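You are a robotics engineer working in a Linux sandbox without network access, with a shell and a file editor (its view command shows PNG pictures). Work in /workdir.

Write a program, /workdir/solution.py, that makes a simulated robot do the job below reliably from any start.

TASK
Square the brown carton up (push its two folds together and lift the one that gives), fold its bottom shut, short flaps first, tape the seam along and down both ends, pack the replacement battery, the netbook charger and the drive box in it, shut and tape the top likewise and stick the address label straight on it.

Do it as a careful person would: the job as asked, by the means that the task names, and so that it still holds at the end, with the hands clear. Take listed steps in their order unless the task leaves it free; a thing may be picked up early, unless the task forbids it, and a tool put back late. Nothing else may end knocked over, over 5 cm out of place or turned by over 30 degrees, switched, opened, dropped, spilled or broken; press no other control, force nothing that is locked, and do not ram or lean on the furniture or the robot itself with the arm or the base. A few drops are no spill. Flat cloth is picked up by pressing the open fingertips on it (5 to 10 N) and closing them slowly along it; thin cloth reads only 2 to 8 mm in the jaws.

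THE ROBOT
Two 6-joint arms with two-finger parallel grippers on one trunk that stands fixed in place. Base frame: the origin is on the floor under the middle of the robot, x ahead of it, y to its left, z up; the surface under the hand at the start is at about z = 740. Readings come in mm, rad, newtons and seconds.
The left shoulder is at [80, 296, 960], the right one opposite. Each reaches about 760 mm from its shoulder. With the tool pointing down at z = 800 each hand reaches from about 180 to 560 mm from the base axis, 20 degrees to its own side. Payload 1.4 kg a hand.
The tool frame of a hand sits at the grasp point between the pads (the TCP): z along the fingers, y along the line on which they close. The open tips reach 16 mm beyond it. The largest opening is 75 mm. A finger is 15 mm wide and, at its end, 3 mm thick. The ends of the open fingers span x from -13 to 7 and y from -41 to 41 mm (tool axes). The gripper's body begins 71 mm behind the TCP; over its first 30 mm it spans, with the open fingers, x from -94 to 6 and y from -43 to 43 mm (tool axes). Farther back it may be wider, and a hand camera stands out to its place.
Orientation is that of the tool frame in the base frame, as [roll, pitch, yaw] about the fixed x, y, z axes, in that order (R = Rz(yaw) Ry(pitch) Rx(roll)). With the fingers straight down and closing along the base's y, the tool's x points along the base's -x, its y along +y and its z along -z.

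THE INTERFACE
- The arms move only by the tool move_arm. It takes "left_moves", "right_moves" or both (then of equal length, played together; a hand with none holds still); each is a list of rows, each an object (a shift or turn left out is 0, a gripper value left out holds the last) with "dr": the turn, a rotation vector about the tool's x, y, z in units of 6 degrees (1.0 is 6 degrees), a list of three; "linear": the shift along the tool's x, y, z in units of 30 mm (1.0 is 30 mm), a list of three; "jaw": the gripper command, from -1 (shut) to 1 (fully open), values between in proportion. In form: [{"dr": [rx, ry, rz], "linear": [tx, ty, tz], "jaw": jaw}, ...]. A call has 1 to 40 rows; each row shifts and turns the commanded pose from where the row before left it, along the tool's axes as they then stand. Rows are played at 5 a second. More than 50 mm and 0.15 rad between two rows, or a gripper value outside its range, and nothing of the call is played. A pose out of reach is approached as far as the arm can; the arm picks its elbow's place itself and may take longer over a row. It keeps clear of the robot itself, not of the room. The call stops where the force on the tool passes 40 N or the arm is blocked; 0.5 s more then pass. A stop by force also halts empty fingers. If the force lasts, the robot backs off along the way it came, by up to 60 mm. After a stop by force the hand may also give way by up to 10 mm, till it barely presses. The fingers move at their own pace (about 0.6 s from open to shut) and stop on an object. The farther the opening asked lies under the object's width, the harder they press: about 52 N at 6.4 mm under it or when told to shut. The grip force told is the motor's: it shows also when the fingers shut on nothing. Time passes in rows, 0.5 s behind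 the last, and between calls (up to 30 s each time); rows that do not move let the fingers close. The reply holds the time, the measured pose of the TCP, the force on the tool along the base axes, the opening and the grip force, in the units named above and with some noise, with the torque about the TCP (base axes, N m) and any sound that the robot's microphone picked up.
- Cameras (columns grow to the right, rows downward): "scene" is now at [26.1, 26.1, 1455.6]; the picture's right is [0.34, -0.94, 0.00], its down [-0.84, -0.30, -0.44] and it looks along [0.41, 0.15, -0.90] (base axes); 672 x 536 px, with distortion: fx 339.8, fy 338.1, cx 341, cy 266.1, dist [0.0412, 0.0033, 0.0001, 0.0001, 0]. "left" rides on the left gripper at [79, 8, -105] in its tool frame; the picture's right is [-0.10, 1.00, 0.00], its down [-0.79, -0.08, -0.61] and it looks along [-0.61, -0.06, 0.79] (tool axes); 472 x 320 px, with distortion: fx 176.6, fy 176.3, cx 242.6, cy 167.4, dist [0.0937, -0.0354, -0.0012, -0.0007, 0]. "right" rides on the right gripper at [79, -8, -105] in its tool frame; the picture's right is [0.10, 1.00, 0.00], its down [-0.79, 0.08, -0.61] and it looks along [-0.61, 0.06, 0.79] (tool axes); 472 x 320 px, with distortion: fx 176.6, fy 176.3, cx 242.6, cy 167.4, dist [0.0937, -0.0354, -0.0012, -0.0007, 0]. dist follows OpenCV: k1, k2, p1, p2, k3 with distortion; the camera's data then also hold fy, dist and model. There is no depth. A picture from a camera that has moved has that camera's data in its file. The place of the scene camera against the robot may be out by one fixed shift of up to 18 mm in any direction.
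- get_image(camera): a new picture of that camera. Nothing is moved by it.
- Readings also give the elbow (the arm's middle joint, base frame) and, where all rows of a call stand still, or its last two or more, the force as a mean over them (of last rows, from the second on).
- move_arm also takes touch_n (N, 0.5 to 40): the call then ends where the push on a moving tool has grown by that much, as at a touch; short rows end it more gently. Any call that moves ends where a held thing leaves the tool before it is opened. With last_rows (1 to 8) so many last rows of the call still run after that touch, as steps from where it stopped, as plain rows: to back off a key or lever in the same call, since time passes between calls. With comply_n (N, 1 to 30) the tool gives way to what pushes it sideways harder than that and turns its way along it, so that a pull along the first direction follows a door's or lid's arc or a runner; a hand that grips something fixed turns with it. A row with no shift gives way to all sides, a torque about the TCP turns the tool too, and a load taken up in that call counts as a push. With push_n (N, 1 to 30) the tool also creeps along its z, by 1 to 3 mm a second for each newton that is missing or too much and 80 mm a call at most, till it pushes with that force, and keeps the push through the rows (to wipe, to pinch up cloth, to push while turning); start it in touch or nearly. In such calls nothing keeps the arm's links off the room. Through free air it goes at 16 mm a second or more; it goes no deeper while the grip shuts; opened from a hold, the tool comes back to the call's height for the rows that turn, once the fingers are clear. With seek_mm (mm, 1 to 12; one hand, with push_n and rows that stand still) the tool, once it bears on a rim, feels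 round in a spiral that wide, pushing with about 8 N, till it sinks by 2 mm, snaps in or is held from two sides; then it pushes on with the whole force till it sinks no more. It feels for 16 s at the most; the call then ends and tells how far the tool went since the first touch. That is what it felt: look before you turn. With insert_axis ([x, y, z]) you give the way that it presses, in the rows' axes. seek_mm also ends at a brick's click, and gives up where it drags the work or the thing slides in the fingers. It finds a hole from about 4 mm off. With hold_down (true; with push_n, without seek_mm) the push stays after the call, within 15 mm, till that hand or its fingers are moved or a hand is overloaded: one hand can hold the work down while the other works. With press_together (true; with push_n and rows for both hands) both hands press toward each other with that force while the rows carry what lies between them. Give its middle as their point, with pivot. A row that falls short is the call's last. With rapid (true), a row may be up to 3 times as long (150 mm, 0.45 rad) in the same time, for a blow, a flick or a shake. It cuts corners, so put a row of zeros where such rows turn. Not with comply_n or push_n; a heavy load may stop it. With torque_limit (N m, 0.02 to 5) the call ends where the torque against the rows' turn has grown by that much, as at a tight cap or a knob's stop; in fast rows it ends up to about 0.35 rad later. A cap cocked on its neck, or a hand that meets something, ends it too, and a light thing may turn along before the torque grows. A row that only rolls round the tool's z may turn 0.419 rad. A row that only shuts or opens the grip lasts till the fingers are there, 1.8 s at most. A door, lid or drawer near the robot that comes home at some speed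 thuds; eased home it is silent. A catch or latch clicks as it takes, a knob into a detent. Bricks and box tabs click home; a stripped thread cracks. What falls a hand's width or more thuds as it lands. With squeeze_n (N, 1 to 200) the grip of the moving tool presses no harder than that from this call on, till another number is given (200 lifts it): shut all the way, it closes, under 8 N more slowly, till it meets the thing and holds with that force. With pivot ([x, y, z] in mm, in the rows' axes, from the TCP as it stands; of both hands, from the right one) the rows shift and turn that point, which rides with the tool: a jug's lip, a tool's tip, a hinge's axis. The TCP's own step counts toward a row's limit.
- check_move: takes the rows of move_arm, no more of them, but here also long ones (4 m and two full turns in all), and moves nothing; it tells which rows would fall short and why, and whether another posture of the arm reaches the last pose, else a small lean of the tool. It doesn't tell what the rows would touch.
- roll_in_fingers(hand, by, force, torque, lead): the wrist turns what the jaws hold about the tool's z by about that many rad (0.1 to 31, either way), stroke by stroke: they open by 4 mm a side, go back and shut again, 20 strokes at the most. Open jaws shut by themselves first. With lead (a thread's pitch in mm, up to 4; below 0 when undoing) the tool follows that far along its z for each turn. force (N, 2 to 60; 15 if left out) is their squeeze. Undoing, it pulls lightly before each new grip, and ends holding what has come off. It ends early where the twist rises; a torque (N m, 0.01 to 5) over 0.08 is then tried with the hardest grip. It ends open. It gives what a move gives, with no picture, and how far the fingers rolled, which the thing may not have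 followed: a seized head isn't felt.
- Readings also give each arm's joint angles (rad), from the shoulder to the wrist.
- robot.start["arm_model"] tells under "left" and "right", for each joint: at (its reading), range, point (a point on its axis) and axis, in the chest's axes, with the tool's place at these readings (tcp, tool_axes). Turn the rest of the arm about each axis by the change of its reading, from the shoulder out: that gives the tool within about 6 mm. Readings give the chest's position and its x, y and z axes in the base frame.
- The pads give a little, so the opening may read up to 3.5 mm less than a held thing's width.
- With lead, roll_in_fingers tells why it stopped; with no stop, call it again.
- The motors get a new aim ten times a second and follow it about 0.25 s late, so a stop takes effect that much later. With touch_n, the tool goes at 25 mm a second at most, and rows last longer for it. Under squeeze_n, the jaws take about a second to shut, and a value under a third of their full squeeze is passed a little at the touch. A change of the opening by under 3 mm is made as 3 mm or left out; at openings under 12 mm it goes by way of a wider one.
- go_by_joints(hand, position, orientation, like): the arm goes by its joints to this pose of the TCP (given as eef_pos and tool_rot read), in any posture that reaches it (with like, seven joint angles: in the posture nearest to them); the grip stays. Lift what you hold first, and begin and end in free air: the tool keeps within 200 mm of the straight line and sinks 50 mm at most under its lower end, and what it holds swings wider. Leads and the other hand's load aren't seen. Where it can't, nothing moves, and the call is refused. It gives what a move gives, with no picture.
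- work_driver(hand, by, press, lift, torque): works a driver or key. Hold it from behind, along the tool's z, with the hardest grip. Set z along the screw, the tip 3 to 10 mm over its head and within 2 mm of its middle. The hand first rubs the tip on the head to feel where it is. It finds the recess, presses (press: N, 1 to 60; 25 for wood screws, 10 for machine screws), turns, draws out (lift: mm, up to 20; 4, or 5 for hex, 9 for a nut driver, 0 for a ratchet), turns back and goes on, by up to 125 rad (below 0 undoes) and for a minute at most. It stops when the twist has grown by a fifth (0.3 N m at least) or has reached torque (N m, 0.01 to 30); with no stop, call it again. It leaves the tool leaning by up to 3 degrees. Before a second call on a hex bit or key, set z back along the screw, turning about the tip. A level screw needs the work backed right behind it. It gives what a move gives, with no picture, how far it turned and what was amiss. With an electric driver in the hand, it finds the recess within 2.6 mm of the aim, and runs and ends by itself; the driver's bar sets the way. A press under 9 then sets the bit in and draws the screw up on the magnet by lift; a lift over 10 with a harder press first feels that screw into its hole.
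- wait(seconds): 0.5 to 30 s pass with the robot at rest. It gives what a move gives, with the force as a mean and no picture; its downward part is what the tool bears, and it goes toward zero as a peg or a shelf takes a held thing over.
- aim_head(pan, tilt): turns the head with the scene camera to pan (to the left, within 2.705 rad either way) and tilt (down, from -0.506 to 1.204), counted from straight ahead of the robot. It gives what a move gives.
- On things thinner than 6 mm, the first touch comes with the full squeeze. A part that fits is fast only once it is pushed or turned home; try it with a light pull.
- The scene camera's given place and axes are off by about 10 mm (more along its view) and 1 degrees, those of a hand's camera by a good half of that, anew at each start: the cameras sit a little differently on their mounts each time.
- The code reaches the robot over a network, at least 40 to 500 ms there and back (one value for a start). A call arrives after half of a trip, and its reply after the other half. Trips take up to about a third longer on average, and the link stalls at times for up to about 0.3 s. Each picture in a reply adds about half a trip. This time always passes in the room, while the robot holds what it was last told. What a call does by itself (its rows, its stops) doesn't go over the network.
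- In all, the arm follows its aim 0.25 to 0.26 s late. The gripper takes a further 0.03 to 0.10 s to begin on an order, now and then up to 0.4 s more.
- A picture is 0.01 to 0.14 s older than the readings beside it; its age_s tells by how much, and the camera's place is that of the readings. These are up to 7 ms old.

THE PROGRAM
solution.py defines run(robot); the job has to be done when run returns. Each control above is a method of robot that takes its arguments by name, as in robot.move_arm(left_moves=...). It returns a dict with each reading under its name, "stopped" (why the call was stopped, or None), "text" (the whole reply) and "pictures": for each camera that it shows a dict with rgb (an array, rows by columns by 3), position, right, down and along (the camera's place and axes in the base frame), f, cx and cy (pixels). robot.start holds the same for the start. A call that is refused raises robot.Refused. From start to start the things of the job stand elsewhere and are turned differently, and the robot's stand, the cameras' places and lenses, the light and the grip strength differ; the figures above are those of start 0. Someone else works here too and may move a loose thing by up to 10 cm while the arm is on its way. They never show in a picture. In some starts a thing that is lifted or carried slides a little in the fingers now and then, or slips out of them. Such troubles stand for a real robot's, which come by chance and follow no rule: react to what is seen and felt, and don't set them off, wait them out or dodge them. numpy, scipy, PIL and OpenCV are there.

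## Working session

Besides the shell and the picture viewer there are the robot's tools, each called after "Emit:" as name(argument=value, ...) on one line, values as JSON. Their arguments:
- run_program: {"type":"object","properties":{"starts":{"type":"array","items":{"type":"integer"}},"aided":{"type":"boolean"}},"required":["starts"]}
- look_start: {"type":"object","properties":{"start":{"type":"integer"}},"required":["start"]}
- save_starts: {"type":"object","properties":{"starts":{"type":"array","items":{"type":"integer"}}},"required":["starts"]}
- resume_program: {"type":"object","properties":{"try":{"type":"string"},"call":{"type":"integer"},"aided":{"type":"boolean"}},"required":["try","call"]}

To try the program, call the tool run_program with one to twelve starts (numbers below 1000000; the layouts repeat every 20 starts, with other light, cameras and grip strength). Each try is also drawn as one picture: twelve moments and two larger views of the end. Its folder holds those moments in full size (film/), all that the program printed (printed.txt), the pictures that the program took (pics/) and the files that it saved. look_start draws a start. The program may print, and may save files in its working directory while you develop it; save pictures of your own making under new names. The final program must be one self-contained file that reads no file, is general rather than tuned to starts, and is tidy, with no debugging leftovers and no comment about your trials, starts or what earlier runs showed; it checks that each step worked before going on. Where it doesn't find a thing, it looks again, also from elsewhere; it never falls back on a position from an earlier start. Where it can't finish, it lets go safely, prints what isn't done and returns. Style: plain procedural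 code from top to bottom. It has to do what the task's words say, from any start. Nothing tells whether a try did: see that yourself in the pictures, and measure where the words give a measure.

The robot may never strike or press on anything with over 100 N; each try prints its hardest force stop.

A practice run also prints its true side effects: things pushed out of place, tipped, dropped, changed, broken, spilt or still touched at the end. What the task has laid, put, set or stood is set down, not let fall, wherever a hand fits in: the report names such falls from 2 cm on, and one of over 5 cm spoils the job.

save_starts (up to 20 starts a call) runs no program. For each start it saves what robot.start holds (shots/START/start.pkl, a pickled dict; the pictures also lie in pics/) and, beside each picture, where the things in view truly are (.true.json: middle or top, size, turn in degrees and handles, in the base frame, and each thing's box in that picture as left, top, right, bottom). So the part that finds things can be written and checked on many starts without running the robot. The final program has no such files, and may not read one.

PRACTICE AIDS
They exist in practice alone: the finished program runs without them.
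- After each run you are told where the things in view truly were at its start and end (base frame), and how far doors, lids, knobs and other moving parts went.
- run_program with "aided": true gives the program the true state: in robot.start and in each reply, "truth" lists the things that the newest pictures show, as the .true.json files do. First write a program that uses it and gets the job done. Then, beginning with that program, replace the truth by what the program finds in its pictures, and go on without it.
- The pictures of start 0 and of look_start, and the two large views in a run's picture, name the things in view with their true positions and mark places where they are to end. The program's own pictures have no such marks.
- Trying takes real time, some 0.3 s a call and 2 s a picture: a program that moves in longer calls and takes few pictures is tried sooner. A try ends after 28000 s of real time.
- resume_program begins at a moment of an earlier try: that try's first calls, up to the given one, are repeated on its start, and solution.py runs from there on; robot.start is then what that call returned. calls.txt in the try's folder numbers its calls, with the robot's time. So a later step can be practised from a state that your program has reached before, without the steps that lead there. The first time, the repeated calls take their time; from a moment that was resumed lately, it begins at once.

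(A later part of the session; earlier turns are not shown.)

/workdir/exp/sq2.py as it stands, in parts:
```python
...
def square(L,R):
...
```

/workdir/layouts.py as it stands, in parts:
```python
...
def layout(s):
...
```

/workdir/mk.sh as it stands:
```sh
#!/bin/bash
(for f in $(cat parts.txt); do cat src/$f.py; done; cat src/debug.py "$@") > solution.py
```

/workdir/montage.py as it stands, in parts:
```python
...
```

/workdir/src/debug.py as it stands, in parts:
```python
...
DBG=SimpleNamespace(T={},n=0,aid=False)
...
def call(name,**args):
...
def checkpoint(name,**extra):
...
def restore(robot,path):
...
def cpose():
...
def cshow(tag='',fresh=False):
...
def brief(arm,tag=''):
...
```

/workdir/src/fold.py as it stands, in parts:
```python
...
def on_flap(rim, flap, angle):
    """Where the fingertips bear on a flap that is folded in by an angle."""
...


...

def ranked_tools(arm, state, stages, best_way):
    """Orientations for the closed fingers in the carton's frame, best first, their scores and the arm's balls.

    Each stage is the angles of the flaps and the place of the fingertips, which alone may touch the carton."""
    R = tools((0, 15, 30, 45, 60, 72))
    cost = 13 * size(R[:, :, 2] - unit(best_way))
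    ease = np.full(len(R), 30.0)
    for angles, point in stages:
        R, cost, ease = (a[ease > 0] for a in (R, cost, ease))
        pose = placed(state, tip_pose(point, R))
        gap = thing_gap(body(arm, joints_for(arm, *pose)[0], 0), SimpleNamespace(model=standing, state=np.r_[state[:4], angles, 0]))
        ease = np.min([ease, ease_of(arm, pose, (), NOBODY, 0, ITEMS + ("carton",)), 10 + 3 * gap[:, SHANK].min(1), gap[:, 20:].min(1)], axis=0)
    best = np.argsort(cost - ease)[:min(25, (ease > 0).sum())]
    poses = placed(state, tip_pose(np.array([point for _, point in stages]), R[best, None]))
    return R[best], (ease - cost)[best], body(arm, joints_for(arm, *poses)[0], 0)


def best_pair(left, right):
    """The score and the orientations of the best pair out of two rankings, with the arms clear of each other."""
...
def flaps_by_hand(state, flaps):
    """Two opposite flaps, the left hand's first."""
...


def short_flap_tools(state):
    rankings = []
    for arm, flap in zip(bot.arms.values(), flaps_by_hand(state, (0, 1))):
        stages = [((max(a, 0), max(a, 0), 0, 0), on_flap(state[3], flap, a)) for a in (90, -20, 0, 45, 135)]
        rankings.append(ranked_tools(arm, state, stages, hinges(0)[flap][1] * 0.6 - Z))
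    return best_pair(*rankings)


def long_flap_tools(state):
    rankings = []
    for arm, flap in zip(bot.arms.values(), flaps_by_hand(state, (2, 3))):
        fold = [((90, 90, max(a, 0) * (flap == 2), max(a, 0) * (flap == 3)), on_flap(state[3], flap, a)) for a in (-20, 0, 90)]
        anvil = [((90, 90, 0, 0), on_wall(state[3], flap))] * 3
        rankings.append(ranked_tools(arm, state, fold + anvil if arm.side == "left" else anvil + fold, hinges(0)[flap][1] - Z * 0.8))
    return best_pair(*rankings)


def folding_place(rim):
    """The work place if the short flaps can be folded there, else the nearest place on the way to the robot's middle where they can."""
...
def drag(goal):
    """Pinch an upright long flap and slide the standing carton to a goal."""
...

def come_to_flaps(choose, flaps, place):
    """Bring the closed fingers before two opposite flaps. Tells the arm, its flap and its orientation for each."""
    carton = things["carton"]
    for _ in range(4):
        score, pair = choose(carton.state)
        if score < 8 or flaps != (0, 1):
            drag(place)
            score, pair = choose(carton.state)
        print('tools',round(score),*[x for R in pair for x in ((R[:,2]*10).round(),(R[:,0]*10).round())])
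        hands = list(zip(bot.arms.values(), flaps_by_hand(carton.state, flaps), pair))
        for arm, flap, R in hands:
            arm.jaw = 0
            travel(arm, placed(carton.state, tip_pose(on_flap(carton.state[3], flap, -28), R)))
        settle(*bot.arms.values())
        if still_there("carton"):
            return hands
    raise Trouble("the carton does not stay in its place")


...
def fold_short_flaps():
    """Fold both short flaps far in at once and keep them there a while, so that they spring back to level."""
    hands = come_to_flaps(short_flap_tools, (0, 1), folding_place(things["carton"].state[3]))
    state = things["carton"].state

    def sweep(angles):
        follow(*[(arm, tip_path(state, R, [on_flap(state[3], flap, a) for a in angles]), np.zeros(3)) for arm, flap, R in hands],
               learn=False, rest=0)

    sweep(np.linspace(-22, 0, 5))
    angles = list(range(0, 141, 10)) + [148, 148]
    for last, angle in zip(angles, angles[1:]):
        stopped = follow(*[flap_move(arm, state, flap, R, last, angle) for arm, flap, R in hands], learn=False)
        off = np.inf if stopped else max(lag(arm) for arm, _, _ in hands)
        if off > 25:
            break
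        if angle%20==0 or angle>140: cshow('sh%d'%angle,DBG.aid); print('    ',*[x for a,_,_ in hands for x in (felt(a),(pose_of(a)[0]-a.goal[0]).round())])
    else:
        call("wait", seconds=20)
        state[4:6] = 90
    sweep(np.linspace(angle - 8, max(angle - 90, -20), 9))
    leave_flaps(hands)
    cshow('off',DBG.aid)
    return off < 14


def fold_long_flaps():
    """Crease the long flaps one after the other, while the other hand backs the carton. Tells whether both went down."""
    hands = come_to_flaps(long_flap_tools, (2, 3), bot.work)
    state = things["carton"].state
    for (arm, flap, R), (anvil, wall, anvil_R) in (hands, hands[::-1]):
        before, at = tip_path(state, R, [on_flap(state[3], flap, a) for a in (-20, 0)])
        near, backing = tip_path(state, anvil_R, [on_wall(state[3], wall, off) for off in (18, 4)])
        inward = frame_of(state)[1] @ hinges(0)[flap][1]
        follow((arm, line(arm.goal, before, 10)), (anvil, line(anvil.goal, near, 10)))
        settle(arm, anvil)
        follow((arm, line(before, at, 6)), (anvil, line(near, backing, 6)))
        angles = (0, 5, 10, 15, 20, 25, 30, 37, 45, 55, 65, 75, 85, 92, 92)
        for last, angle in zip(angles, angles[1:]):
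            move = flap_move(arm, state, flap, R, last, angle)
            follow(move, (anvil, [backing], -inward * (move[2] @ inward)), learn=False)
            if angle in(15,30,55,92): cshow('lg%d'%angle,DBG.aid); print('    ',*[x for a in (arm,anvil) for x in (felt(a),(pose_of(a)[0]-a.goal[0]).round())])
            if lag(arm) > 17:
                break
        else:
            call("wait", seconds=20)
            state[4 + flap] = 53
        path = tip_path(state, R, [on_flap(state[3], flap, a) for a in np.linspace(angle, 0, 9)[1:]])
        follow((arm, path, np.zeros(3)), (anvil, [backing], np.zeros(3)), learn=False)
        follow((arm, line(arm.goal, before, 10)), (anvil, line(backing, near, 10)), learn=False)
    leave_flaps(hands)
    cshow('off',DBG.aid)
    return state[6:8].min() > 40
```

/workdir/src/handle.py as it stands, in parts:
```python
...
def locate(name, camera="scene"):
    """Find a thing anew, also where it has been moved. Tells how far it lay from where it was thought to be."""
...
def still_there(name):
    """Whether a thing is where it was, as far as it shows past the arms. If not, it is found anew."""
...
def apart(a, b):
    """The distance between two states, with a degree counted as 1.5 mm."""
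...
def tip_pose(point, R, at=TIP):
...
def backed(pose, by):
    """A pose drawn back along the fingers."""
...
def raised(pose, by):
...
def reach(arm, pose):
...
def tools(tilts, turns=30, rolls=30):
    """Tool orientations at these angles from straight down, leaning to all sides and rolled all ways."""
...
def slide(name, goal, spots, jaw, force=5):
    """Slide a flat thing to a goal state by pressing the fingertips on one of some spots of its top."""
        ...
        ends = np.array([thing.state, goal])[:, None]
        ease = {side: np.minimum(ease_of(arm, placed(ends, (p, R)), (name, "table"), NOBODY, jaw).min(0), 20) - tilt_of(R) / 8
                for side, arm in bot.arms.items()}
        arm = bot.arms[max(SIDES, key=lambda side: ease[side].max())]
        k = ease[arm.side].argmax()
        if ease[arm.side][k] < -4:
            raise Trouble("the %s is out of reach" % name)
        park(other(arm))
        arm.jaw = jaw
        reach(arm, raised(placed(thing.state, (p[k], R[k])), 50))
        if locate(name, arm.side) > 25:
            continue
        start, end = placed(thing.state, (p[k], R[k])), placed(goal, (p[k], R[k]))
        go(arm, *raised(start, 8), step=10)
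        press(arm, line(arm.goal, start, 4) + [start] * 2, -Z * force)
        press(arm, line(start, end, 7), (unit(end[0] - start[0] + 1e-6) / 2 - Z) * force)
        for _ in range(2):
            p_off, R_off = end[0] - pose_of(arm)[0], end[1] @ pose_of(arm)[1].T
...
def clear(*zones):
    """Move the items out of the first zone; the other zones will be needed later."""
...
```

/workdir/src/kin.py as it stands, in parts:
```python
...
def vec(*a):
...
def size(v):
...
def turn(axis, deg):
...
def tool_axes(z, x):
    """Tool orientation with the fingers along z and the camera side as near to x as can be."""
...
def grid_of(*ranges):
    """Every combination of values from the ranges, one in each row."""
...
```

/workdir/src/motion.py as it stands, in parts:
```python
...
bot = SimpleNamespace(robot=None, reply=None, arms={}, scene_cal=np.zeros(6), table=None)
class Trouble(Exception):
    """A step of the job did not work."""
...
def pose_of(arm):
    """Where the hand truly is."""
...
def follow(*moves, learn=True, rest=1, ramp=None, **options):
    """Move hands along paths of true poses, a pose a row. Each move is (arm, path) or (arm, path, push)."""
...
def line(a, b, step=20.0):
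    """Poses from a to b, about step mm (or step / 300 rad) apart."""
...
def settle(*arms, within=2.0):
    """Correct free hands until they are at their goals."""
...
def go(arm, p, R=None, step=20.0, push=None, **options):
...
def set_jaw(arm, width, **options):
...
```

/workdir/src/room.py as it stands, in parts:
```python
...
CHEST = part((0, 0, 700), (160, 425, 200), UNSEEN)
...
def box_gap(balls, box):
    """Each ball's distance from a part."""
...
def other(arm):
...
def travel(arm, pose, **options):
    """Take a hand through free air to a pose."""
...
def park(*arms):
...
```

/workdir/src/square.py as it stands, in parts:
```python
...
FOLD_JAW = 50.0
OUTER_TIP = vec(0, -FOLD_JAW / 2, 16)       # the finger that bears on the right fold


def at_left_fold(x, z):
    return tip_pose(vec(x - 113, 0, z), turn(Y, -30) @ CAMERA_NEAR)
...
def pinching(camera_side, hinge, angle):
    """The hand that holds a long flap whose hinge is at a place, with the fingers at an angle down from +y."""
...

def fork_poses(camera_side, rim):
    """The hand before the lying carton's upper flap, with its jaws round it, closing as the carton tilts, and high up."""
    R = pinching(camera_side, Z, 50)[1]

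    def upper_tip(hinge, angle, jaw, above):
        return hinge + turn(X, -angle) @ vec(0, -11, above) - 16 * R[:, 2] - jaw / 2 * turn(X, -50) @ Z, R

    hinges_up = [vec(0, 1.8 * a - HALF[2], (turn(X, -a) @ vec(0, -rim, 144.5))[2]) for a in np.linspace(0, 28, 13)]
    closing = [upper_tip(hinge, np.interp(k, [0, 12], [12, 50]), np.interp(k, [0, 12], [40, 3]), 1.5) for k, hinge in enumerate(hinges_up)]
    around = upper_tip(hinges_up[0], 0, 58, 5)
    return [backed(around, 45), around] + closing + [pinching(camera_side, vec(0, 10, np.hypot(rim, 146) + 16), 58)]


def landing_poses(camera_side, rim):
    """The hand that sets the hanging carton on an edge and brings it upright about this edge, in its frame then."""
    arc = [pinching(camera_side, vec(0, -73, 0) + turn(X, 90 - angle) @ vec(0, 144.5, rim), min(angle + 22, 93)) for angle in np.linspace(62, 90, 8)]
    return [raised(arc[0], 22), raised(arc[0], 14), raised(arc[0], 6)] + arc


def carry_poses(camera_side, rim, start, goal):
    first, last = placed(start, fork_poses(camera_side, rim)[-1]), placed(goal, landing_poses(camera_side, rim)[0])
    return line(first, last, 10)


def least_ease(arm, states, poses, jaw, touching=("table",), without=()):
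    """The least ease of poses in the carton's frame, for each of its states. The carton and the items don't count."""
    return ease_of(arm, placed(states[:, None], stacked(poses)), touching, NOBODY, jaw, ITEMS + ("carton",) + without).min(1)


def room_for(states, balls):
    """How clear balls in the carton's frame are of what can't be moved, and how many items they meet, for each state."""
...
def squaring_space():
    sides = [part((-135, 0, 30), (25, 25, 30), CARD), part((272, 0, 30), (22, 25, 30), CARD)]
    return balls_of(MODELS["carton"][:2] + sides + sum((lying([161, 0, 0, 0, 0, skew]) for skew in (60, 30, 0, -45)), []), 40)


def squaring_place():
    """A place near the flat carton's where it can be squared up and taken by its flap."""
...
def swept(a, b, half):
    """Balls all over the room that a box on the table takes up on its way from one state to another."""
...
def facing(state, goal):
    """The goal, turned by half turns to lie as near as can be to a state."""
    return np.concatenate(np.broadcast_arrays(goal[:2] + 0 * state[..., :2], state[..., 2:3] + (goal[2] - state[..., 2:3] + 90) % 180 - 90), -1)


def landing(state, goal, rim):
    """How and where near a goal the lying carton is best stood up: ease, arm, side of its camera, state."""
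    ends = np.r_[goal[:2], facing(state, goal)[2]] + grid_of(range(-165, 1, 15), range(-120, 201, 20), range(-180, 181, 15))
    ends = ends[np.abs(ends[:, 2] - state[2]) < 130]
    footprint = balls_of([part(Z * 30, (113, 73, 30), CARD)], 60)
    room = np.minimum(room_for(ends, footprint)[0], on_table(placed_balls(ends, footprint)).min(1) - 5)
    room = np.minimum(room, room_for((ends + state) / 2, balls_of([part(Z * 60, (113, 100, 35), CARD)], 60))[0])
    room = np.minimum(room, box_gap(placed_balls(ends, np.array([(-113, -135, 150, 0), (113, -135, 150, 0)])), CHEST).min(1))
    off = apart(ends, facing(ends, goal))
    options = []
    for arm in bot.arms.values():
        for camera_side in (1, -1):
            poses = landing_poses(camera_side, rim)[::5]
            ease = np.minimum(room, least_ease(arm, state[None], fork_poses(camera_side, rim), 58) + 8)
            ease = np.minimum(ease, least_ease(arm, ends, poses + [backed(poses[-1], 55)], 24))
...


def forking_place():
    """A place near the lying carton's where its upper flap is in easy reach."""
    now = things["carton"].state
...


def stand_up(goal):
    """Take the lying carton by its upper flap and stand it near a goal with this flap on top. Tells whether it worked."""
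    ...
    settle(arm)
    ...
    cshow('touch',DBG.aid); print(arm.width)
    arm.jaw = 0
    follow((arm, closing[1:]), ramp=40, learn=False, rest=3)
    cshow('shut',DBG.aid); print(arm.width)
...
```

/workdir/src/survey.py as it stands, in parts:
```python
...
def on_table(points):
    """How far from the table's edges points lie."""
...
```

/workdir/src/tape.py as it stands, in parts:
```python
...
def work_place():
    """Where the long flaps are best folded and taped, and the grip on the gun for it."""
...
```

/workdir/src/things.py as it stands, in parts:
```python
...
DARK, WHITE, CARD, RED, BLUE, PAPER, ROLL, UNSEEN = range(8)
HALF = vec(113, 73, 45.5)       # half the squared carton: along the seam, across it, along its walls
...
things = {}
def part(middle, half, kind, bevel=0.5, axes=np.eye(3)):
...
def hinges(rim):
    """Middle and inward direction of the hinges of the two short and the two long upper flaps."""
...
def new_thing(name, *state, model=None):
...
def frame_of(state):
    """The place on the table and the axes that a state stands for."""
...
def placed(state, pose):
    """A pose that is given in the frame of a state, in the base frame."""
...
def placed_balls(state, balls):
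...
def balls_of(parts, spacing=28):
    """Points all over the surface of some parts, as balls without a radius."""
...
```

```bash
cd /workdir
python - <<'E'
import re
s=open('src/square.py').read()
a=s.index('def fork_poses'); b=s.index('def least_ease')
s=s[:a]+'''def fork_poses(camera_side, rim):
    """The hand before the lying carton's upper flap, with its jaws round it, closing as the carton tilts, and high up."""
    R = pinching(camera_side, Z, 50)[1]

    def upper_tip(hinge, angle, jaw, above):
        return hinge + turn(X, -angle) @ vec(0, -11, above) - 16 * R[:, 2] - jaw / 2 * turn(X, -50) @ Z, R

    hinges_up = [vec(0, 1.8 * a - HALF[2], (turn(X, -a) @ vec(0, -rim, 144.5))[2]) for a in np.linspace(0, 28, len(FORK_JAWS))]
    closing = [upper_tip(hinge, 50 - 0.95 * jaw, max(jaw, 3), 1.5) for hinge, jaw in zip(hinges_up, FORK_JAWS)]
    around = upper_tip(hinges_up[0], 0, 58, 5)
    return [backed(around, 45), around] + closing + [pinching(camera_side, vec(0, 10, np.hypot(rim, 146) + 16), 58)]


def landing_poses(camera_side, rim):
    """The hand that sets the hanging carton on an edge, lets it come upright about this edge and leaves, in its frame then."""
    angles = np.linspace(66, 90, len(LANDING_JAWS))
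    arc = [pinching(camera_side, vec(0, -73, 0) + turn(X, 90 - angle) @ vec(0, 144.5, rim), 77) for angle in angles]
    arc = [(p + vec(0, 1, 0.5) * jaw / 6 - 2 * Z, R) for (p, R), jaw in zip(arc, LANDING_JAWS)]
    return [raised(arc[0], 24)] + arc + [raised(arc[-1], 60)]


'''+s[b:]
s=s.replace('''OUTER_TIP = vec(0, -FOLD_JAW / 2, 16)       # the finger that bears on the right fold
''','''OUTER_TIP = vec(0, -FOLD_JAW / 2, 16)       # the finger that bears on the right fold
FORK_JAWS = (40, 35, 30, 25, 20, 15, 10, 0)
LANDING_JAWS = (0, 0, 12, 18, 24, 30, 36, 42)
''')
a=s.index('def landing(state'); b=s.index('def forking_place')
s=s[:a]+'''def landing(state, rim):
    """How and where the lying carton is best stood up: ease, arm, side of its camera, state."""
    ends = grid_of(range(290, 451, 20), range(-140, 221, 20), range(-195, 16, 15)).astype(float)
    ends = np.vstack([ends, facing(state, bot.work)])
    ends = ends[np.abs(ends[:, 2] - state[2]) < 130]
    footprint = balls_of([part(Z * 30, (113, 73, 30), CARD)], 60)
    room, in_way = room_for(ends, footprint)
    room = np.minimum(room, on_table(placed_balls(ends, footprint)).min(1) - 5)
    room = np.minimum(room, room_for((ends + state) / 2, balls_of([part(Z * 60, (113, 100, 35), CARD)], 60))[0])
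    room = np.minimum(room, box_gap(placed_balls(ends, np.array([(-113, -135, 150, 0), (113, -135, 150, 0)])), CHEST).min(1))
    if rim > 120:
        room = np.minimum(room, folding_ease(ends) - 3)
    cost = apart(ends, facing(ends, bot.work)) / (80 if rim > 120 else 25) + np.abs(ends[:, 2] - state[2]) / 60 + in_way
    options = []
    for arm in bot.arms.values():
        for camera_side in (1, -1):
            poses = landing_poses(camera_side, rim)
            ease = np.minimum(room, least_ease(arm, state[None], fork_poses(camera_side, rim), 58) + 8)
            ease = np.minimum(ease, least_ease(arm, ends, poses[::3], 42))
            ease = np.minimum(ease, least_ease(arm, (ends + state) / 2, poses[:1], 3))
            score = np.minimum(ease, 12) - cost
            options.append((score.max(), ease[score.argmax()], arm, camera_side, ends[score.argmax()]))
    return max(options, key=lambda option: option[0])[1:]


'''+s[b:]
a=s.index('def stand_up')
s=s[:a]+'''def step_through(arm, poses, jaws):
    for pose, jaw in zip(poses, jaws):
        arm.jaw = jaw
        follow((arm, line(arm.goal, pose, 8)), learn=False, squeeze_n=200)


def stand_up():
    """Take the lying carton by its upper flap and stand it with this flap on top. Tells whether it worked."""
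    carton = things["carton"]
    rim = carton.state[3]
    for _ in range(4):
        ease, arm, camera_side, end = landing(carton.state[:3], rim)
        print('landing',ease,arm.side,camera_side,end)
        if ease < 2:
            slide("carton", forking_place(), [vec(x, 0, 146) for x in (-40, 0, 40)], 75, 3)
            continue
        clear(swept(carton.state, end, (113, 110, 30)))
        park(other(arm))
        arm.jaw = 58
        reach(arm, placed(carton.state, fork_poses(camera_side, rim)[0]))
        if still_there("carton"):
            break
    else:
        raise Trouble("the lying carton's flap is out of reach")
    state = carton.state[:3] + np.r_[frame_of(carton.state)[1][:2, 0] * 143 * np.sin(np.radians(carton.state[8])), 0]
    before, around, *closing, high = [placed(state, pose) for pose in fork_poses(camera_side, rim)]
    above, *arc, away = [placed(end, pose) for pose in landing_poses(camera_side, rim)]
    go(arm, *before, step=8)
    go(arm, *around, step=8)
    settle(arm)
    step_through(arm, closing, FORK_JAWS)
    set_jaw(arm, 0)
    cshow('shut',DBG.aid); print(arm.width)
    if not 1 < arm.width < 8:
        step_through(arm, closing[-2::-1] + [around, before], FORK_JAWS[-2::-1] + (58, 58))
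        return False
    go(arm, *high, step=6)
    go(arm, *above, step=10)
    settle(arm)
    cshow('hang',DBG.aid)
    step_through(arm, arc[:3], LANDING_JAWS)
    cshow('touch',DBG.aid); brief(arm)
    step_through(arm, arc[3:], LANDING_JAWS[3:])
    cshow('down',DBG.aid); brief(arm)
    go(arm, *away, step=10)
    new_thing("carton", *end, rim, 0, 0, 0, 0, 0, model=standing)
    return True
'''
open('src/square.py','w').write(s)

s=open('src/fold.py').read()
s=s.replace('''def ranked_tools(arm, state, stages, best_way):
    """Orientations for the closed fingers in the carton's frame, best first, their scores and the arm's balls.

    Each stage is the angles of the flaps and the place of the fingertips, which alone may touch the carton."""
    R = tools((0, 15, 30, 45, 60, 72))
''','''def ranked_tools(arm, state, stages, best_way, R=tools((0, 15, 30, 45, 60, 72))):
    """Orientations for the fingers in the carton's frame, best first, their scores and the arm's balls.

    Each stage is the angles of the flaps and the place of the fingertips, which alone may touch the carton."""
''')
a=s.index('def short_flap_tools'); b=s.index('def long_flap_tools')
s=s[:a]+'''def square_on(flap):
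    """Orientations in which both open fingers meet a short flap alike."""
    inward = hinges(0)[flap][1]
    return np.array([tool_axes(inward * lean - Z, inward * camera_side) for lean in (0.6, 0.85) for camera_side in (1, -1)])


def folding_ease(states):
    """How well the hands reach the short flaps of the upturned carton square on, for each of its states."""
    states = np.c_[states[:, :2], states[:, 2] % 180]
    return np.min([np.max([least_ease(arm, states, [tip_pose(on_flap(161, flap, angle), R) for angle in (-20, 45, 148)], 40)
                           for R in square_on(flap)], axis=0) for arm, flap in zip(bot.arms.values(), (1, 0))], axis=0)


def short_flap_tools(state):
    """Until its bottom is taped the carton shears away from any push that is not square on."""
    rankings = []
    for arm, flap in zip(bot.arms.values(), flaps_by_hand(state, (0, 1))):
        stages = [((max(a, 0), max(a, 0), 0, 0), on_flap(state[3], flap, a)) for a in (90, -20, 0, 45, 135)]
        rankings.append(ranked_tools(arm, state, stages, hinges(0)[flap][1] * 0.6 - Z, *[square_on(flap)] * int(state[3] > 120)))
    return best_pair(*rankings)


'''+s[b:]
s=s.replace('''def come_to_flaps(choose, flaps, place):
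    """Bring the closed fingers before two opposite flaps. Tells the arm, its flap and its orientation for each."""
    carton = things["carton"]
    for _ in range(4):
        score, pair = choose(carton.state)
        if score < 8 or flaps != (0, 1):
            drag(place)
''','''def come_to_flaps(choose, flaps, jaw):
    """Bring the fingers before two opposite flaps. Tells the arm, its flap and its orientation for each."""
    carton = things["carton"]
    for _ in range(4):
        score, pair = choose(carton.state)
        if score < 4 or flaps != (0, 1):
            drag(folding_place(carton.state[3]) if flaps == (0, 1) else bot.work)
''').replace("            arm.jaw = 0\n            travel(arm, placed(carton.state, tip_pose(on_flap","            arm.jaw = jaw\n            travel(arm, placed(carton.state, tip_pose(on_flap")
s=s.replace('''come_to_flaps(short_flap_tools, (0, 1), folding_place(things["carton"].state[3]))''','''come_to_flaps(short_flap_tools, (0, 1), 40 * (things["carton"].state[3] > 120))''').replace("(2, 3), bot.work)","(2, 3), 0)")
open('src/fold.py','w').write(s)
E
cat > t14.py <<'E'
exec(open('off.py').read()); exec(open('layouts.py').read())
for s in map(int,sys.argv[1:]):
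    if not layout(s): continue
    print(s,end=' '); W,gr=work_place(); bot.work=W; S=squaring_place(); t=time.time()
    e,arm,cs,end=landing(S,161); print('   S',S,'land',round(e),arm.side,cs,end,round(short_flap_tools(np.r_[end,161])[0]),'top',round(short_flap_tools(np.r_[W,94])[0]),'long',round(long_flap_tools(np.r_[W,161])[0]),round(long_flap_tools(np.r_[W,94])[0]),'t%.0f'%(time.time()-t))
E
export OMP_NUM_THREADS=1 OPENBLAS_NUM_THREADS=1; (python t14.py 0 1 2 4 5 6 > tmp/a.txt 2>&1 & python t14.py 9 11 12 13 17 > tmp/b.txt 2>&1; wait); cat tmp/a.txt tmp/b.txt
```

```text
0 work [425.  40. 175.] [-59.   14.1  22.9] 30.34162188360437 21.312347804442666
Traceback (most recent call last):
  File "/workdir/t14.py", line 5, in <module>
    e,arm,cs,end=landing(S,161); print('   S',S,'land',round(e),arm.side,cs,end,round(short_flap_tools(np.r_[end,161])[0]),'top',round(short_flap_tools(np.r_[W,94])[0]),'long',round(long_flap_tools(np.r_[W,161])[0]),round(long_flap_tools(np.r_[W,94])[0]),'t%.0f'%(time.time()-t))
                 ~~~~~~~^^^^^^^
  File "<string>", line 155, in landing
ValueError: all the input array dimensions except for the concatenation axis must match exactly, but along dimension 1, the array at index 0 has size 3 and the array at index 1 has size 4
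9 work [455.   0. 150.] [ 7.8 20.6 23.2] 78.91330294337578 21.423190223217034
Traceback (most recent call last):
  File "/workdir/t14.py", line 5, in <module>
    e,arm,cs,end=landing(S,161); print('   S',S,'land',round(e),arm.side,cs,end,round(short_flap_tools(np.r_[end,161])[0]),'top',round(short_flap_tools(np.r_[W,94])[0]),'long',round(long_flap_tools(np.r_[W,161])[0]),round(long_flap_tools(np.r_[W,94])[0]),'t%.0f'%(time.time()-t))
                 ~~~~~~~^^^^^^^
  File "<string>", line 155, in landing
ValueError: all the input array dimensions except for the concatenation axis must match exactly, but along dimension 1, the array at index 0 has size 3 and the array at index 1 has size 4
```

```bash
cd /workdir; python - <<'E'
s=open('src/square.py').read()
s=s.replace("np.concatenate(np.broadcast_arrays(goal[:2] + 0 * state[..., :2], state[..., 2:3] + (goal[2] - state[..., 2:3] + 90) % 180 - 90), -1)","np.concatenate([goal[:2] + 0 * state[..., :2], state[..., 2:3] + (goal[2] - state[..., 2:3] + 90) % 180 - 90], -1)")
open('src/square.py','w').write(s)
E
export OMP_NUM_THREADS=1 OPENBLAS_NUM_THREADS=1; (python t14.py 0 1 2 4 5 6 > tmp/a.txt 2>&1 & python t14.py 9 11 12 13 17 > tmp/b.txt 2>&1; wait); cat tmp/a.txt tmp/b.txt
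```

```text
0 work [425.  40. 175.] [-59.   14.1  22.9] 30.34162188360437 21.312347804442666
   S [349.   69.9 -94.7] land 16 left -1 [370.  80. -90.] 29 top -8 long 29 29 t2
1 work [455.   0. 150.] [ 7.8 20.6 23.2] 118.87706008958436 21.423190223217034
   S [ 443.3   -3.6 -105.7] land 16 left -1 [ 350.   40. -105.] 22 top 15 long 26 26 t1
2 work [455.   0. 150.] [ 7.8 20.6 20.3] 25.39830072224987 21.788304689451323
   S [ 342.   -76.5 -102.3] land 15 right 1 [370. -80. -90.] 29 top 15 long 26 26 t2
4 work [455. -20. 150.] [ 4.  20.5 26.6] 32.5309268707268 21.398798790064077
   S [355.7 -93.7 -77. ] land 14 right 1 [350. -60. -75.] 21 top 15 long 26 26 t2
5 work [470.  60. 155.] [15.  27.  29.1] 40.65195946132603 20.51697662994367
   S [ 389.5  -10.9 -105. ] land 15 left -1 [410. 120. -90.] 23 top -20 long 26 26 t2
6 work [455. -20. 150.] [ 4.  20.5 26.6] 127.7576605167717 21.398798790064077
   S [ 403.4 -142.5  -85.8] land 16 right 1 [350. -40. -75.] 22 top 15 long 26 26 t2
9 work [455.   0. 150.] [ 7.8 20.6 23.2] 78.91330294337578 21.423190223217034
   S [351.3 -32.9 -97.1] land 16 right 1 [370. -80. -90.] 29 top 15 long 26 26 t2
11 work [455. -80. 150.] [-57.4  20.5  26.5] 108.31512542858299 21.32595331090998
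   S [ 476.3 -160.9  -93.3] land 15 right 1 [ 410. -120.  -90.] 23 top 15 long 26 26 t2
12 work [425. 120. 175.] [ 4.4 14.3 20.4] 61.665340992053004 21.609195667941755
   S [ 349.5   36.5 -102.6] land 14 left -1 [ 350.   60. -105.] 21 top -57 long 26 29 t2
13 work [425.  20. 170.] [-59.   14.1  22.8] 52.941173561074166 23.855322403147802
   S [346.2  84.3 -98.5] land 16 left -1 [370.  80. -90.] 29 top -6 long 28 29 t2
17 work [455. -20. 150.] [ 4.  20.5 26.6] 70.20762296555581 21.398798790064077
   S [376.7 -78.2 -90.2] land 16 right 1 [ 390. -100.  -90.] 26 top 15 long 26 26 t2
```

```bash
cd /workdir; cat > exp/f4.py <<'E'
def run(robot):
    L,R,_=restore(robot,'047_start33/ck_c'); DBG.aid=True
    things['carton'].state=np.r_[things['carton'].state[:3],161,0,0,0,0,0]
    bot.work,bot.grip=work_place()
    locate('carton')
    assert stand_up(); locate('carton'); cshow('up',True); checkpoint('d'); assert cpose()[1][2,2]<-.99
    assert fold_short_flaps(); locate('carton'); checkpoint('e')
    print(fold_long_flaps()); locate('carton'); cshow('creased',True); checkpoint('f')
E
./mk.sh exp/f4.py
```

```text
(no output)
```

Emit:
resume_program(try="047_start33", call=165, aided=true)

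```text
start 33: the program crashed; ended at 470 s after 43 calls; force stops 0; side effects: none; picture: runs/052_start33/film.png
truly, at the start (base frame, mm): brown carton middle [249.0, 105.0, 742.0], turned -74.0 degrees; replacement battery middle [371.0, 323.0, 749.0], turned 168.0 degrees; brown carton inside top [211.0, 94.0, 813.0], turned -74.0 degrees; netbook charger middle [498.0, 48.0, 754.0], turned 109.0 degrees; drive box middle [516.0, 206.0, 751.0], turned 175.0 degrees; address label middle [506.0, -178.0, 815.0], turned -98.0 degrees; brown carton back wall middle [287.0, -30.0, 751.0], turned to 178.0 degrees (shut 90.0, open 0.0); brown carton back bottom flap middle [209.0, -52.0, 751.0], turned to 0.0 degrees (shut 90.0, open 0.0); brown carton back top flap middle [366.0, -8.0, 751.0], turned to 0.0 degrees (shut 90.0, open 0.0); brown carton left top flap middle [313.0, 165.0, 748.0], turned to 0.0 degrees (shut 90.0, open 0.0); brown carton front bottom flap middle [171.0, 83.0, 742.0], turned to 0.0 degrees (shut 90.0, open 0.0); brown carton left wall middle [238.0, 143.0, 748.0], turned to 2.0 degrees (shut 90.0, open 0.0); brown carton front top flap middle [328.0, 127.0, 742.0], turned to 0.0 degrees (shut 90.0, open 0.0); brown carton left bottom flap middle [164.0, 122.0, 748.0], turned to 0.0 degrees (shut 90.0, open 0.0); label feeder middle [531.0, -182.0, 777.0], turned -98.0 degrees; red tape gun middle [460.0, -357.0, 769.0], turned 2.0 degrees
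truly, at the end (base frame, mm): brown carton middle [343.0, 81.0, 856.0], turned -92.0 degrees; replacement battery middle [371.0, 323.0, 749.0], turned 168.0 degrees; brown carton inside top [414.0, 78.0, 896.0], turned -92.0 degrees; netbook charger middle [533.0, 92.0, 754.0], turned 105.0 degrees; drive box middle [533.0, 239.0, 751.0], turned 152.0 degrees; address label middle [506.0, -178.0, 815.0], turned -98.0 degrees; folded blue t-shirt middle [313.0, -680.0, 771.0], turned -89.0 degrees; folded grey t-shirt middle [305.0, -688.0, 750.0], turned -91.0 degrees
truly, parts that move: brown carton back wall turns from 90 (shut) to 0 (open) degrees: 178 at the start, 89.4 to 178 on the way, 120.5 at the end; brown carton back bottom flap turns from 90 (shut) to 0 (open) degrees: 0 at the start, -29.4 to 0.2 on the way, -9.2 at the end; brown carton back top flap turns from 90 (shut) to 0 (open) degrees: 0 at the start, 0 to 0 on the way, 0 at the end; brown carton left top flap turns from 90 (shut) to 0 (open) degrees: 0 at the start, -2.3 to 1.4 on the way, -1.2 at the end; brown carton front bottom flap turns from 90 (shut) to 0 (open) degrees: 0 at the start, 0 to 0.6 on the way, 0.6 at the end; brown carton left wall turns from 90 (shut) to 0 (open) degrees: 2 at the start, 2 to 90.6 on the way, 59.5 at the end; brown carton front top flap turns from 90 (shut) to 0 (open) degrees: 0 at the start, 0 to 6.8 on the way, 6.8 at the end; brown carton left bottom flap turns from 90 (shut) to 0 (open) degrees: 0 at the start, 0 to 0 on the way, 0 at the end
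work [425.  20. 170.] [-61.   14.1  22.8] 45.79188779573411 23.864037509441566
   fit carton scene 0.70 [333.2  75.1 -91.2 161.   -1.1   5.3  -2.2   5.8  -0.1]
landing 5.798171021693966 right 1 [370. -40. -75.]
   fit carton scene 0.79 [334.9  73.7 -91.6 161.   -1.    5.4  -2.2   5.2  -0.6]
  [179] STOP stopped in row 4 (right hand): the held thing left the tool; the commanded pose is now the measured one
  [180] STOP stopped in row 2 (right hand): the held thing left the tool; the commanded pose is now the measured one
  [181] STOP stopped in row 2 (right hand): the held thing left the tool; the commanded pose is now the measured one
  [182] STOP stopped in row 3 (right hand): the held thing left the tool; the commanded pose is now the measured one
  [184] STOP stopped in row 4 (right hand): the held thing left the tool; the commanded pose is now the measured one
  [185] STOP stopped in row 3 (right hand): the held thing left the tool; the commanded pose is now the measured one
#188 shut c [376.  68. 823.] front [330.0, 69.0] -92.0 n [ 96.  -3. -27.] bbf:-29 lw:87
2.7
#193 hang c [343.  15. 860.] front [294.0, 62.0] -75.0 n [ 50.  14. -85.] bbf:-18 ftf:4 lw:34
#197 touch c [348.  38. 868.] front [293.0, 68.0] -79.0 n [ 57.  11. -82.] bbf:-13 ftf:2 lw:55
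    r p [379.  -40.7 964.7] err [-3.8 -4.1  2. ] [-0.6  0.5 -0.2] felt [ 0.8  0.4 -1.1] w 12.2
#203 down c [375.  46. 868.] front [312.0, 71.0] -79.0 n [ 36.   7. -93.] bbf:-6 ftf:6 lw:57
    r p [440.5 -25.6 945.9] err [ 0.8 -4.3 16.1] [ 0.8 -1.4 -0.1] felt [ 1.2 -0.1 -4.5] w 42.4
   fit carton scene 0.39 0.30 0.47 0.46 [414.5  81.  -91.  161.   -0.4   0.1   2.6  -0.6  -0.5]
#208 up c [402.  54. 870.] front [343.0, 81.0] -92.0 n [ 26.   5. -96.] bbf:-9 ftf:6 lw:59
== checkpoint d call 208
Traceback (most recent call last):
  File "solution.py", line 1750, in run
    assert stand_up(); locate('carton'); cshow('up',True); checkpoint('d'); assert cpose()[1][2,2]<-.99
                                                                                   ^^^^^^^^^^^^^^^^^^^^
AssertionError
```

View /workdir/runs/052_start33/film.png

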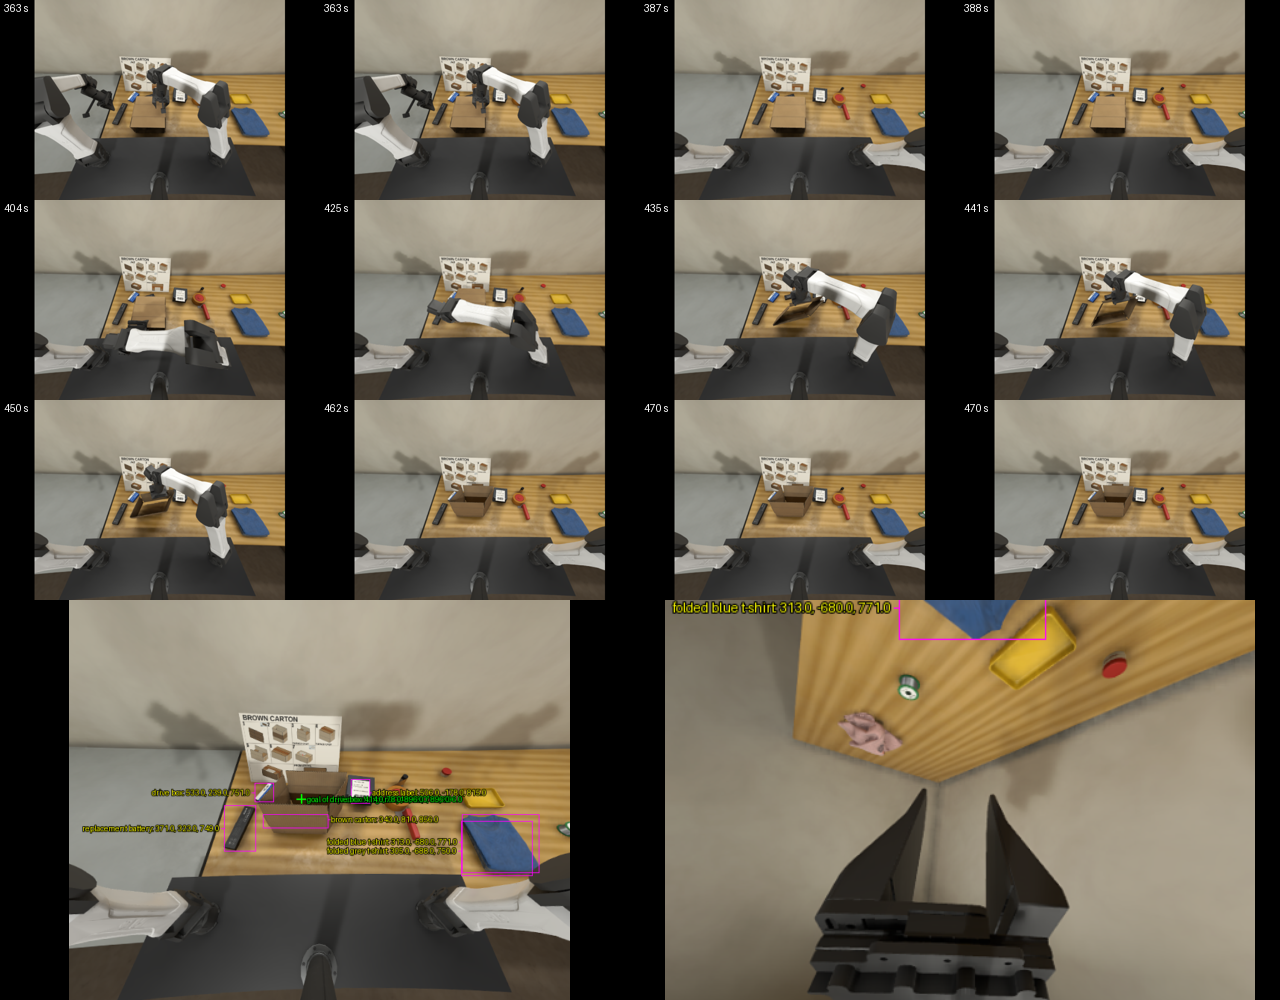

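```bash
cd /workdir; sed -n 172,200p runs/052_start33/calls.txt | cut -c1-260; ls runs/052_start33/film runs/052_start33/pics | head -60
```

```text
172 402.0 s move_arm
173 403.3 s wait
174 403.6 s get_image
175 405.3 s move_arm
176 407.7 s move_arm
177 409.1 s move_arm
178 410.6 s move_arm
179 412.5 s move_arm
180 413.7 s move_arm
181 415.4 s move_arm
182 416.7 s move_arm
183 418.9 s move_arm
184 420.8 s move_arm
185 422.0 s move_arm
186 423.8 s move_arm
187 425.0 s move_arm
188 425.4 s get_image
189 428.1 s move_arm
190 432.2 s move_arm
191 433.6 s move_arm
192 435.1 s move_arm
193 435.4 s get_image
194 437.3 s move_arm
195 438.9 s move_arm
196 441.1 s move_arm
197 441.4 s get_image
198 443.1 s move_arm
199 444.7 s move_arm
200 446.4 s move_arm
runs/052_start33/film:
00_363s.png
01_363s.png
02_387s.png
03_388s.png
04_404s.png
05_425s.png
06_435s.png
07_441s.png
08_450s.png
09_462s.png
10_470s.png
11_470s.png

runs/052_start33/pics:
203_scene.json
203_scene.png
208_scene.json
208_scene.png
213_scene.json
213_scene.png
228_scene.json
228_scene.png
233_scene.json
233_scene.png
237_scene.json
237_scene.png
243_scene.json
243_scene.png
247_scene.json
247_scene.png
248_scene.json
248_scene.png
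```

```bash
cd /workdir; python - <<'E'
s=open('src/square.py').read()
s=s.replace('''    hinges_up = [vec(0, 1.8 * a - HALF[2], (turn(X, -a) @ vec(0, -rim, 144.5))[2]) for a in np.linspace(0, 28, len(FORK_JAWS))]
''','''    hinges_up = [Y * (rim - HALF[2]) + turn(X, -angle) @ vec(0, -rim, 144.5) for angle in np.linspace(0, 35, len(FORK_JAWS))]
''').replace("[pinching(camera_side, vec(0, 10, np.hypot(rim, 146) + 16), 58)]","[pinching(camera_side, vec(0, 40, np.hypot(rim, 146) + 38), 56)]")
s=s.replace("return [raised(arc[0], 24)] + arc","return [raised(arc[0], 40)] + arc")
s=s.replace('''        arm.jaw = jaw
        follow((arm, line(arm.goal, pose, 8)), learn=False, squeeze_n=200)
''','''        arm.jaw = jaw
        for _ in range(4):
            if not follow((arm, line(arm.goal, pose, 8)), learn=False, squeeze_n=200):
                break
        if DBG.aid: flapshow(arm)
''')
s=s.replace('''sides = [part((-135, 0, 30), (25, 25, 30), CARD), part((272, 0, 30), (22, 25, 30), CARD)]''','''sides = [part((-135, 0, 30), (25, 25, 30), CARD), part((272, 0, 30), (22, 25, 30), CARD), part((0, 160, 130), (113, 45, 15), CARD)]''')
open('src/square.py','w').write(s)
open('src/debug.py','a').write('''def flapshow(arm):
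    call('get_image',camera=arm.side); p,R=pose_of(arm); T=DBG.T
    k='brown carton back bottom flap' if things['carton'].state[3]>120 else min(('brown carton back top flap','brown carton front top flap'),key=lambda n:size(T[n]['centre']-p))
    print('   jaw',arm.jaw,arm.width,'flap in tool',((T[k]['centre']-p)@R).round(),'err',(p-arm.goal[0]).round(),angles())
''')
E
./mk.sh exp/f4.py; export OMP_NUM_THREADS=1 OPENBLAS_NUM_THREADS=1; (python t14.py 0 1 2 4 5 6 > tmp/a.txt 2>&1 & python t14.py 9 11 12 13 17 > tmp/b.txt 2>&1; wait); cat tmp/a.txt tmp/b.txt | grep land
```

```text
   S [349.   69.9 -94.7] land 16 left -1 [370.  80. -90.] 29 top -8 long 29 29 t1
   S [ 443.3   -3.6 -105.7] land 14 left -1 [ 350.   40. -105.] 22 top 15 long 26 26 t1
   S [ 342.   -76.5 -102.3] land 15 right 1 [370. -80. -90.] 29 top 15 long 26 26 t1
   S [355.7 -93.7 -77. ] land 14 right 1 [350. -60. -75.] 21 top 15 long 26 26 t1
   S [ 389.5  -10.9 -105. ] land 15 left -1 [410. 120. -90.] 23 top -20 long 26 26 t1
   S [ 403.4 -142.5  -85.8] land 16 right 1 [350. -40. -75.] 22 top 15 long 26 26 t2
   S [351.3 -32.9 -97.1] land 14 right 1 [370. -80. -90.] 29 top 15 long 26 26 t1
   S [ 476.3 -160.9  -93.3] land 15 right 1 [ 410. -120.  -90.] 23 top 15 long 26 26 t1
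   S [ 349.5   36.5 -102.6] land 14 left -1 [ 350.   60. -105.] 21 top -57 long 26 29 t1
   S [346.2  84.3 -98.5] land 16 left -1 [370.  80. -90.] 29 top -6 long 28 29 t1
   S [376.7 -78.2 -90.2] land 16 right 1 [ 390. -100.  -90.] 26 top 15 long 26 26 t2
```

```bash
cd /workdir; sed -i 's/swept(carton.state, end, (113, 110, 30))/swept(carton.state, end, (120, 125, 30))/' src/square.py; ./mk.sh exp/f4.py
```

```text
(no output)
```

Emit:
resume_program(try="047_start33", call=165, aided=true)

```text
start 33: the program ran to its end; ended at 811 s after 204 calls; force stops 0; side effects: none; picture: runs/053_start33/film.png
truly, at the start (base frame, mm): brown carton middle [249.0, 105.0, 742.0], turned -74.0 degrees; replacement battery middle [371.0, 323.0, 749.0], turned 168.0 degrees; brown carton inside top [211.0, 94.0, 813.0], turned -74.0 degrees; netbook charger middle [498.0, 48.0, 754.0], turned 109.0 degrees; drive box middle [516.0, 206.0, 751.0], turned 175.0 degrees; address label middle [506.0, -178.0, 815.0], turned -98.0 degrees; brown carton back wall middle [287.0, -30.0, 751.0], turned to 178.0 degrees (shut 90.0, open 0.0); brown carton back bottom flap middle [209.0, -52.0, 751.0], turned to 0.0 degrees (shut 90.0, open 0.0); brown carton back top flap middle [366.0, -8.0, 751.0], turned to 0.0 degrees (shut 90.0, open 0.0); brown carton left top flap middle [313.0, 165.0, 748.0], turned to 0.0 degrees (shut 90.0, open 0.0); brown carton front bottom flap middle [171.0, 83.0, 742.0], turned to 0.0 degrees (shut 90.0, open 0.0); brown carton left wall middle [238.0, 143.0, 748.0], turned to 2.0 degrees (shut 90.0, open 0.0); brown carton front top flap middle [328.0, 127.0, 742.0], turned to 0.0 degrees (shut 90.0, open 0.0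); brown carton left bottom flap middle [164.0, 122.0, 748.0], turned to 0.0 degrees (shut 90.0, open 0.0); label feeder middle [531.0, -182.0, 777.0], turned -98.0 degrees; red tape gun middle [460.0, -357.0, 769.0], turned 2.0 degrees
truly, at the end (base frame, mm): brown carton middle [394.0, -58.0, 856.0], turned -10.0 degrees; replacement battery middle [371.0, 323.0, 749.0], turned 168.0 degrees; brown carton inside top [407.0, 12.0, 896.0], turned -10.0 degrees; netbook charger middle [532.0, 142.0, 754.0], turned 134.0 degrees; drive box middle [533.0, 239.0, 751.0], turned 152.0 degrees; address label middle [506.0, -178.0, 815.0], turned -98.0 degrees; folded blue t-shirt middle [313.0, -680.0, 771.0], turned -89.0 degrees; folded grey t-shirt middle [305.0, -688.0, 750.0], turned -91.0 degrees
truly, parts that move: brown carton back wall turns from 90 (shut) to 0 (open) degrees: 178 at the start, 89.4 to 178 on the way, 92.8 at the end; brown carton back bottom flap turns from 90 (shut) to 0 (open) degrees: 0 at the start, -16.4 to 90.4 on the way, 53.1 at the end; brown carton back top flap turns from 90 (shut) to 0 (open) degrees: 0 at the start, -0.1 to 14.2 on the way, 2.9 at the end; brown carton left top flap turns from 90 (shut) to 0 (open) degrees: 0 at the start, 0 to 1.4 on the way, 0.2 at the end; brown carton front bottom flap turns from 90 (shut) to 0 (open) degrees: 0 at the start, 0 to 50.7 on the way, 24.6 at the end; brown carton left wall turns from 90 (shut) to 0 (open) degrees: 2 at the start, 2 to 90.6 on the way, 87.2 at the end; brown carton front top flap turns from 90 (shut) to 0 (open) degrees: 0 at the start, -1 to 8.7 on the way, 0.7 at the end; brown carton left bottom flap turns from 90 (shut) to 0 (open) degrees: 0 at the start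, 0 to 149.8 on the way, 89 at the end
0.7] [425.  20. -10.] left 1.0 -1.0 -30.0 0.0 120 11
move charger 10 left [531. 100. 110.] [530. 150. 133.] 15.0
   fit charger left 0.94 [538.7  96.7  98.5]
take charger left 39.9
   fit charger left 0.98 [533.4 149.1 134.6]
   fit carton scene 0.67 [363.4 -23.2 -80.7 161.   86.3  83.2   2.1  -5.3   2.2]
#307 dragged c [418.  18. 857.] front [403.0, -52.0] -10.0 n [  -0.   -0. -100.] lbf:88 lw:87 rbf:90
    l p [438.   94.9 952.5] err [-0.2  0.4  1.5] [ 0.   0.1 -0.3] felt [-0.  0.  0.] w 2.7
   fit carton scene 0.60 0.57 0.58 0.60 [419.9  19.4  -9.5 161.   86.9  83.8   2.7  -2.8   1.2]
tools 28 [-0. -7. -7.] [ 0.  7. -7.] [ 0.  7. -7.] [-0. -7. -7.]
   fit carton scene 0.69 [420.5  21.6 -10.1 161.   87.   83.8   0.8  -1.4   1.2]
#326 lg15 c [418.  17. 857.] front [402.0, -53.0] -10.0 n [  -0.    1. -100.] bbf:24 lbf:88 lw:87 rbf:90
     [-1.1 -6.1 -2.2] [-1. -4.  2.] [1.3 6.8 0.2] [-1. -1. -2.]
#330 lg30 c [418.  18. 856.] front [403.0, -52.0] -10.0 n [  -0.    1. -100.] bbf:36 lbf:88 lw:87 rbf:90
     [-1.3 -4.8 -2.5] [-1. -1. -1.] [1.  4.9 0.3] [-1.  0. -1.]
#334 lg55 c [418.  17. 856.] front [402.0, -53.0] -10.0 n [  -0.   -0. -100.] bbf:56 lbf:88 lw:87 rbf:90
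     [-0.8 -5.9 -6.9] [-1.  4.  2.] [0.8 4.4 0.6] [-1. -1. -2.]
#339 lg92 c [418.  16. 856.] front [402.0, -54.0] -10.0 n [  -0.   -0. -100.] bbf:90 lbf:90 lw:87 rbf:90
     [  0.4  -5.3 -12.7] [-0.  5.  8.] [0.1 2.5 0.4] [ 1. -1. -1.]
#341 lg92 c [418.  16. 856.] front [402.0, -54.0] -10.0 n [  -0.   -0. -100.] bbf:90 lbf:90 lw:87 rbf:90
     [  1.   -6.8 -14.7] [-1.  4.  8.] [0.5 4.3 0.3] [ 1. -2. -1.]
#352 lg15 c [414.   6. 868.] front [401.0, -63.0] -8.0 n [ -3. -17. -98.] bbf:53 fbf:12 lbf:89 lw:87 rbf:90
     [ 1.2  8.6 -3.7] [ 3. -3.  3.] [-1.3 -7.4  0.5] [-0.  1. -2.]
#356 lg30 c [415.   8. 866.] front [402.0, -61.0] -8.0 n [ -2. -15. -99.] bbf:53 btf:4 fbf:33 lbf:89 lw:87 rbf:90
     [ 0.9  8.5 -6. ] [ 3. -4. -0.] [-1.3 -8.   0. ] [ 1.  3. -1.]
#360 lg55 c [416.  14. 856.] front [402.0, -57.0] -8.0 n [  -0.   -0. -100.] bbf:53 btf:3 fbf:50 lbf:89 lw:87 rbf:90
     [ 0.8 11.4 -8.8] [  0. -20.  -9.] [-1.3 -7.9 -0.1] [ 1.  3. -1.]
#364 off c [410.  12. 856.] front [394.0, -58.0] -10.0 n [  -0.   -0. -100.] bbf:53 btf:2 fbf:24 lbf:89 lw:87 rbf:90
False
   fit carton scene 0.55 0.56 0.55 0.55 [412.2  14.8 -10.2 161.   87.2  83.4   4.   48.9   3.7]
#369 creased c [410.  12. 856.] front [394.0, -58.0] -10.0 n [  -0.   -0. -100.] bbf:53 btf:2 fbf:24 lbf:89 lw:87 rbf:90
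== checkpoint f call 369
```

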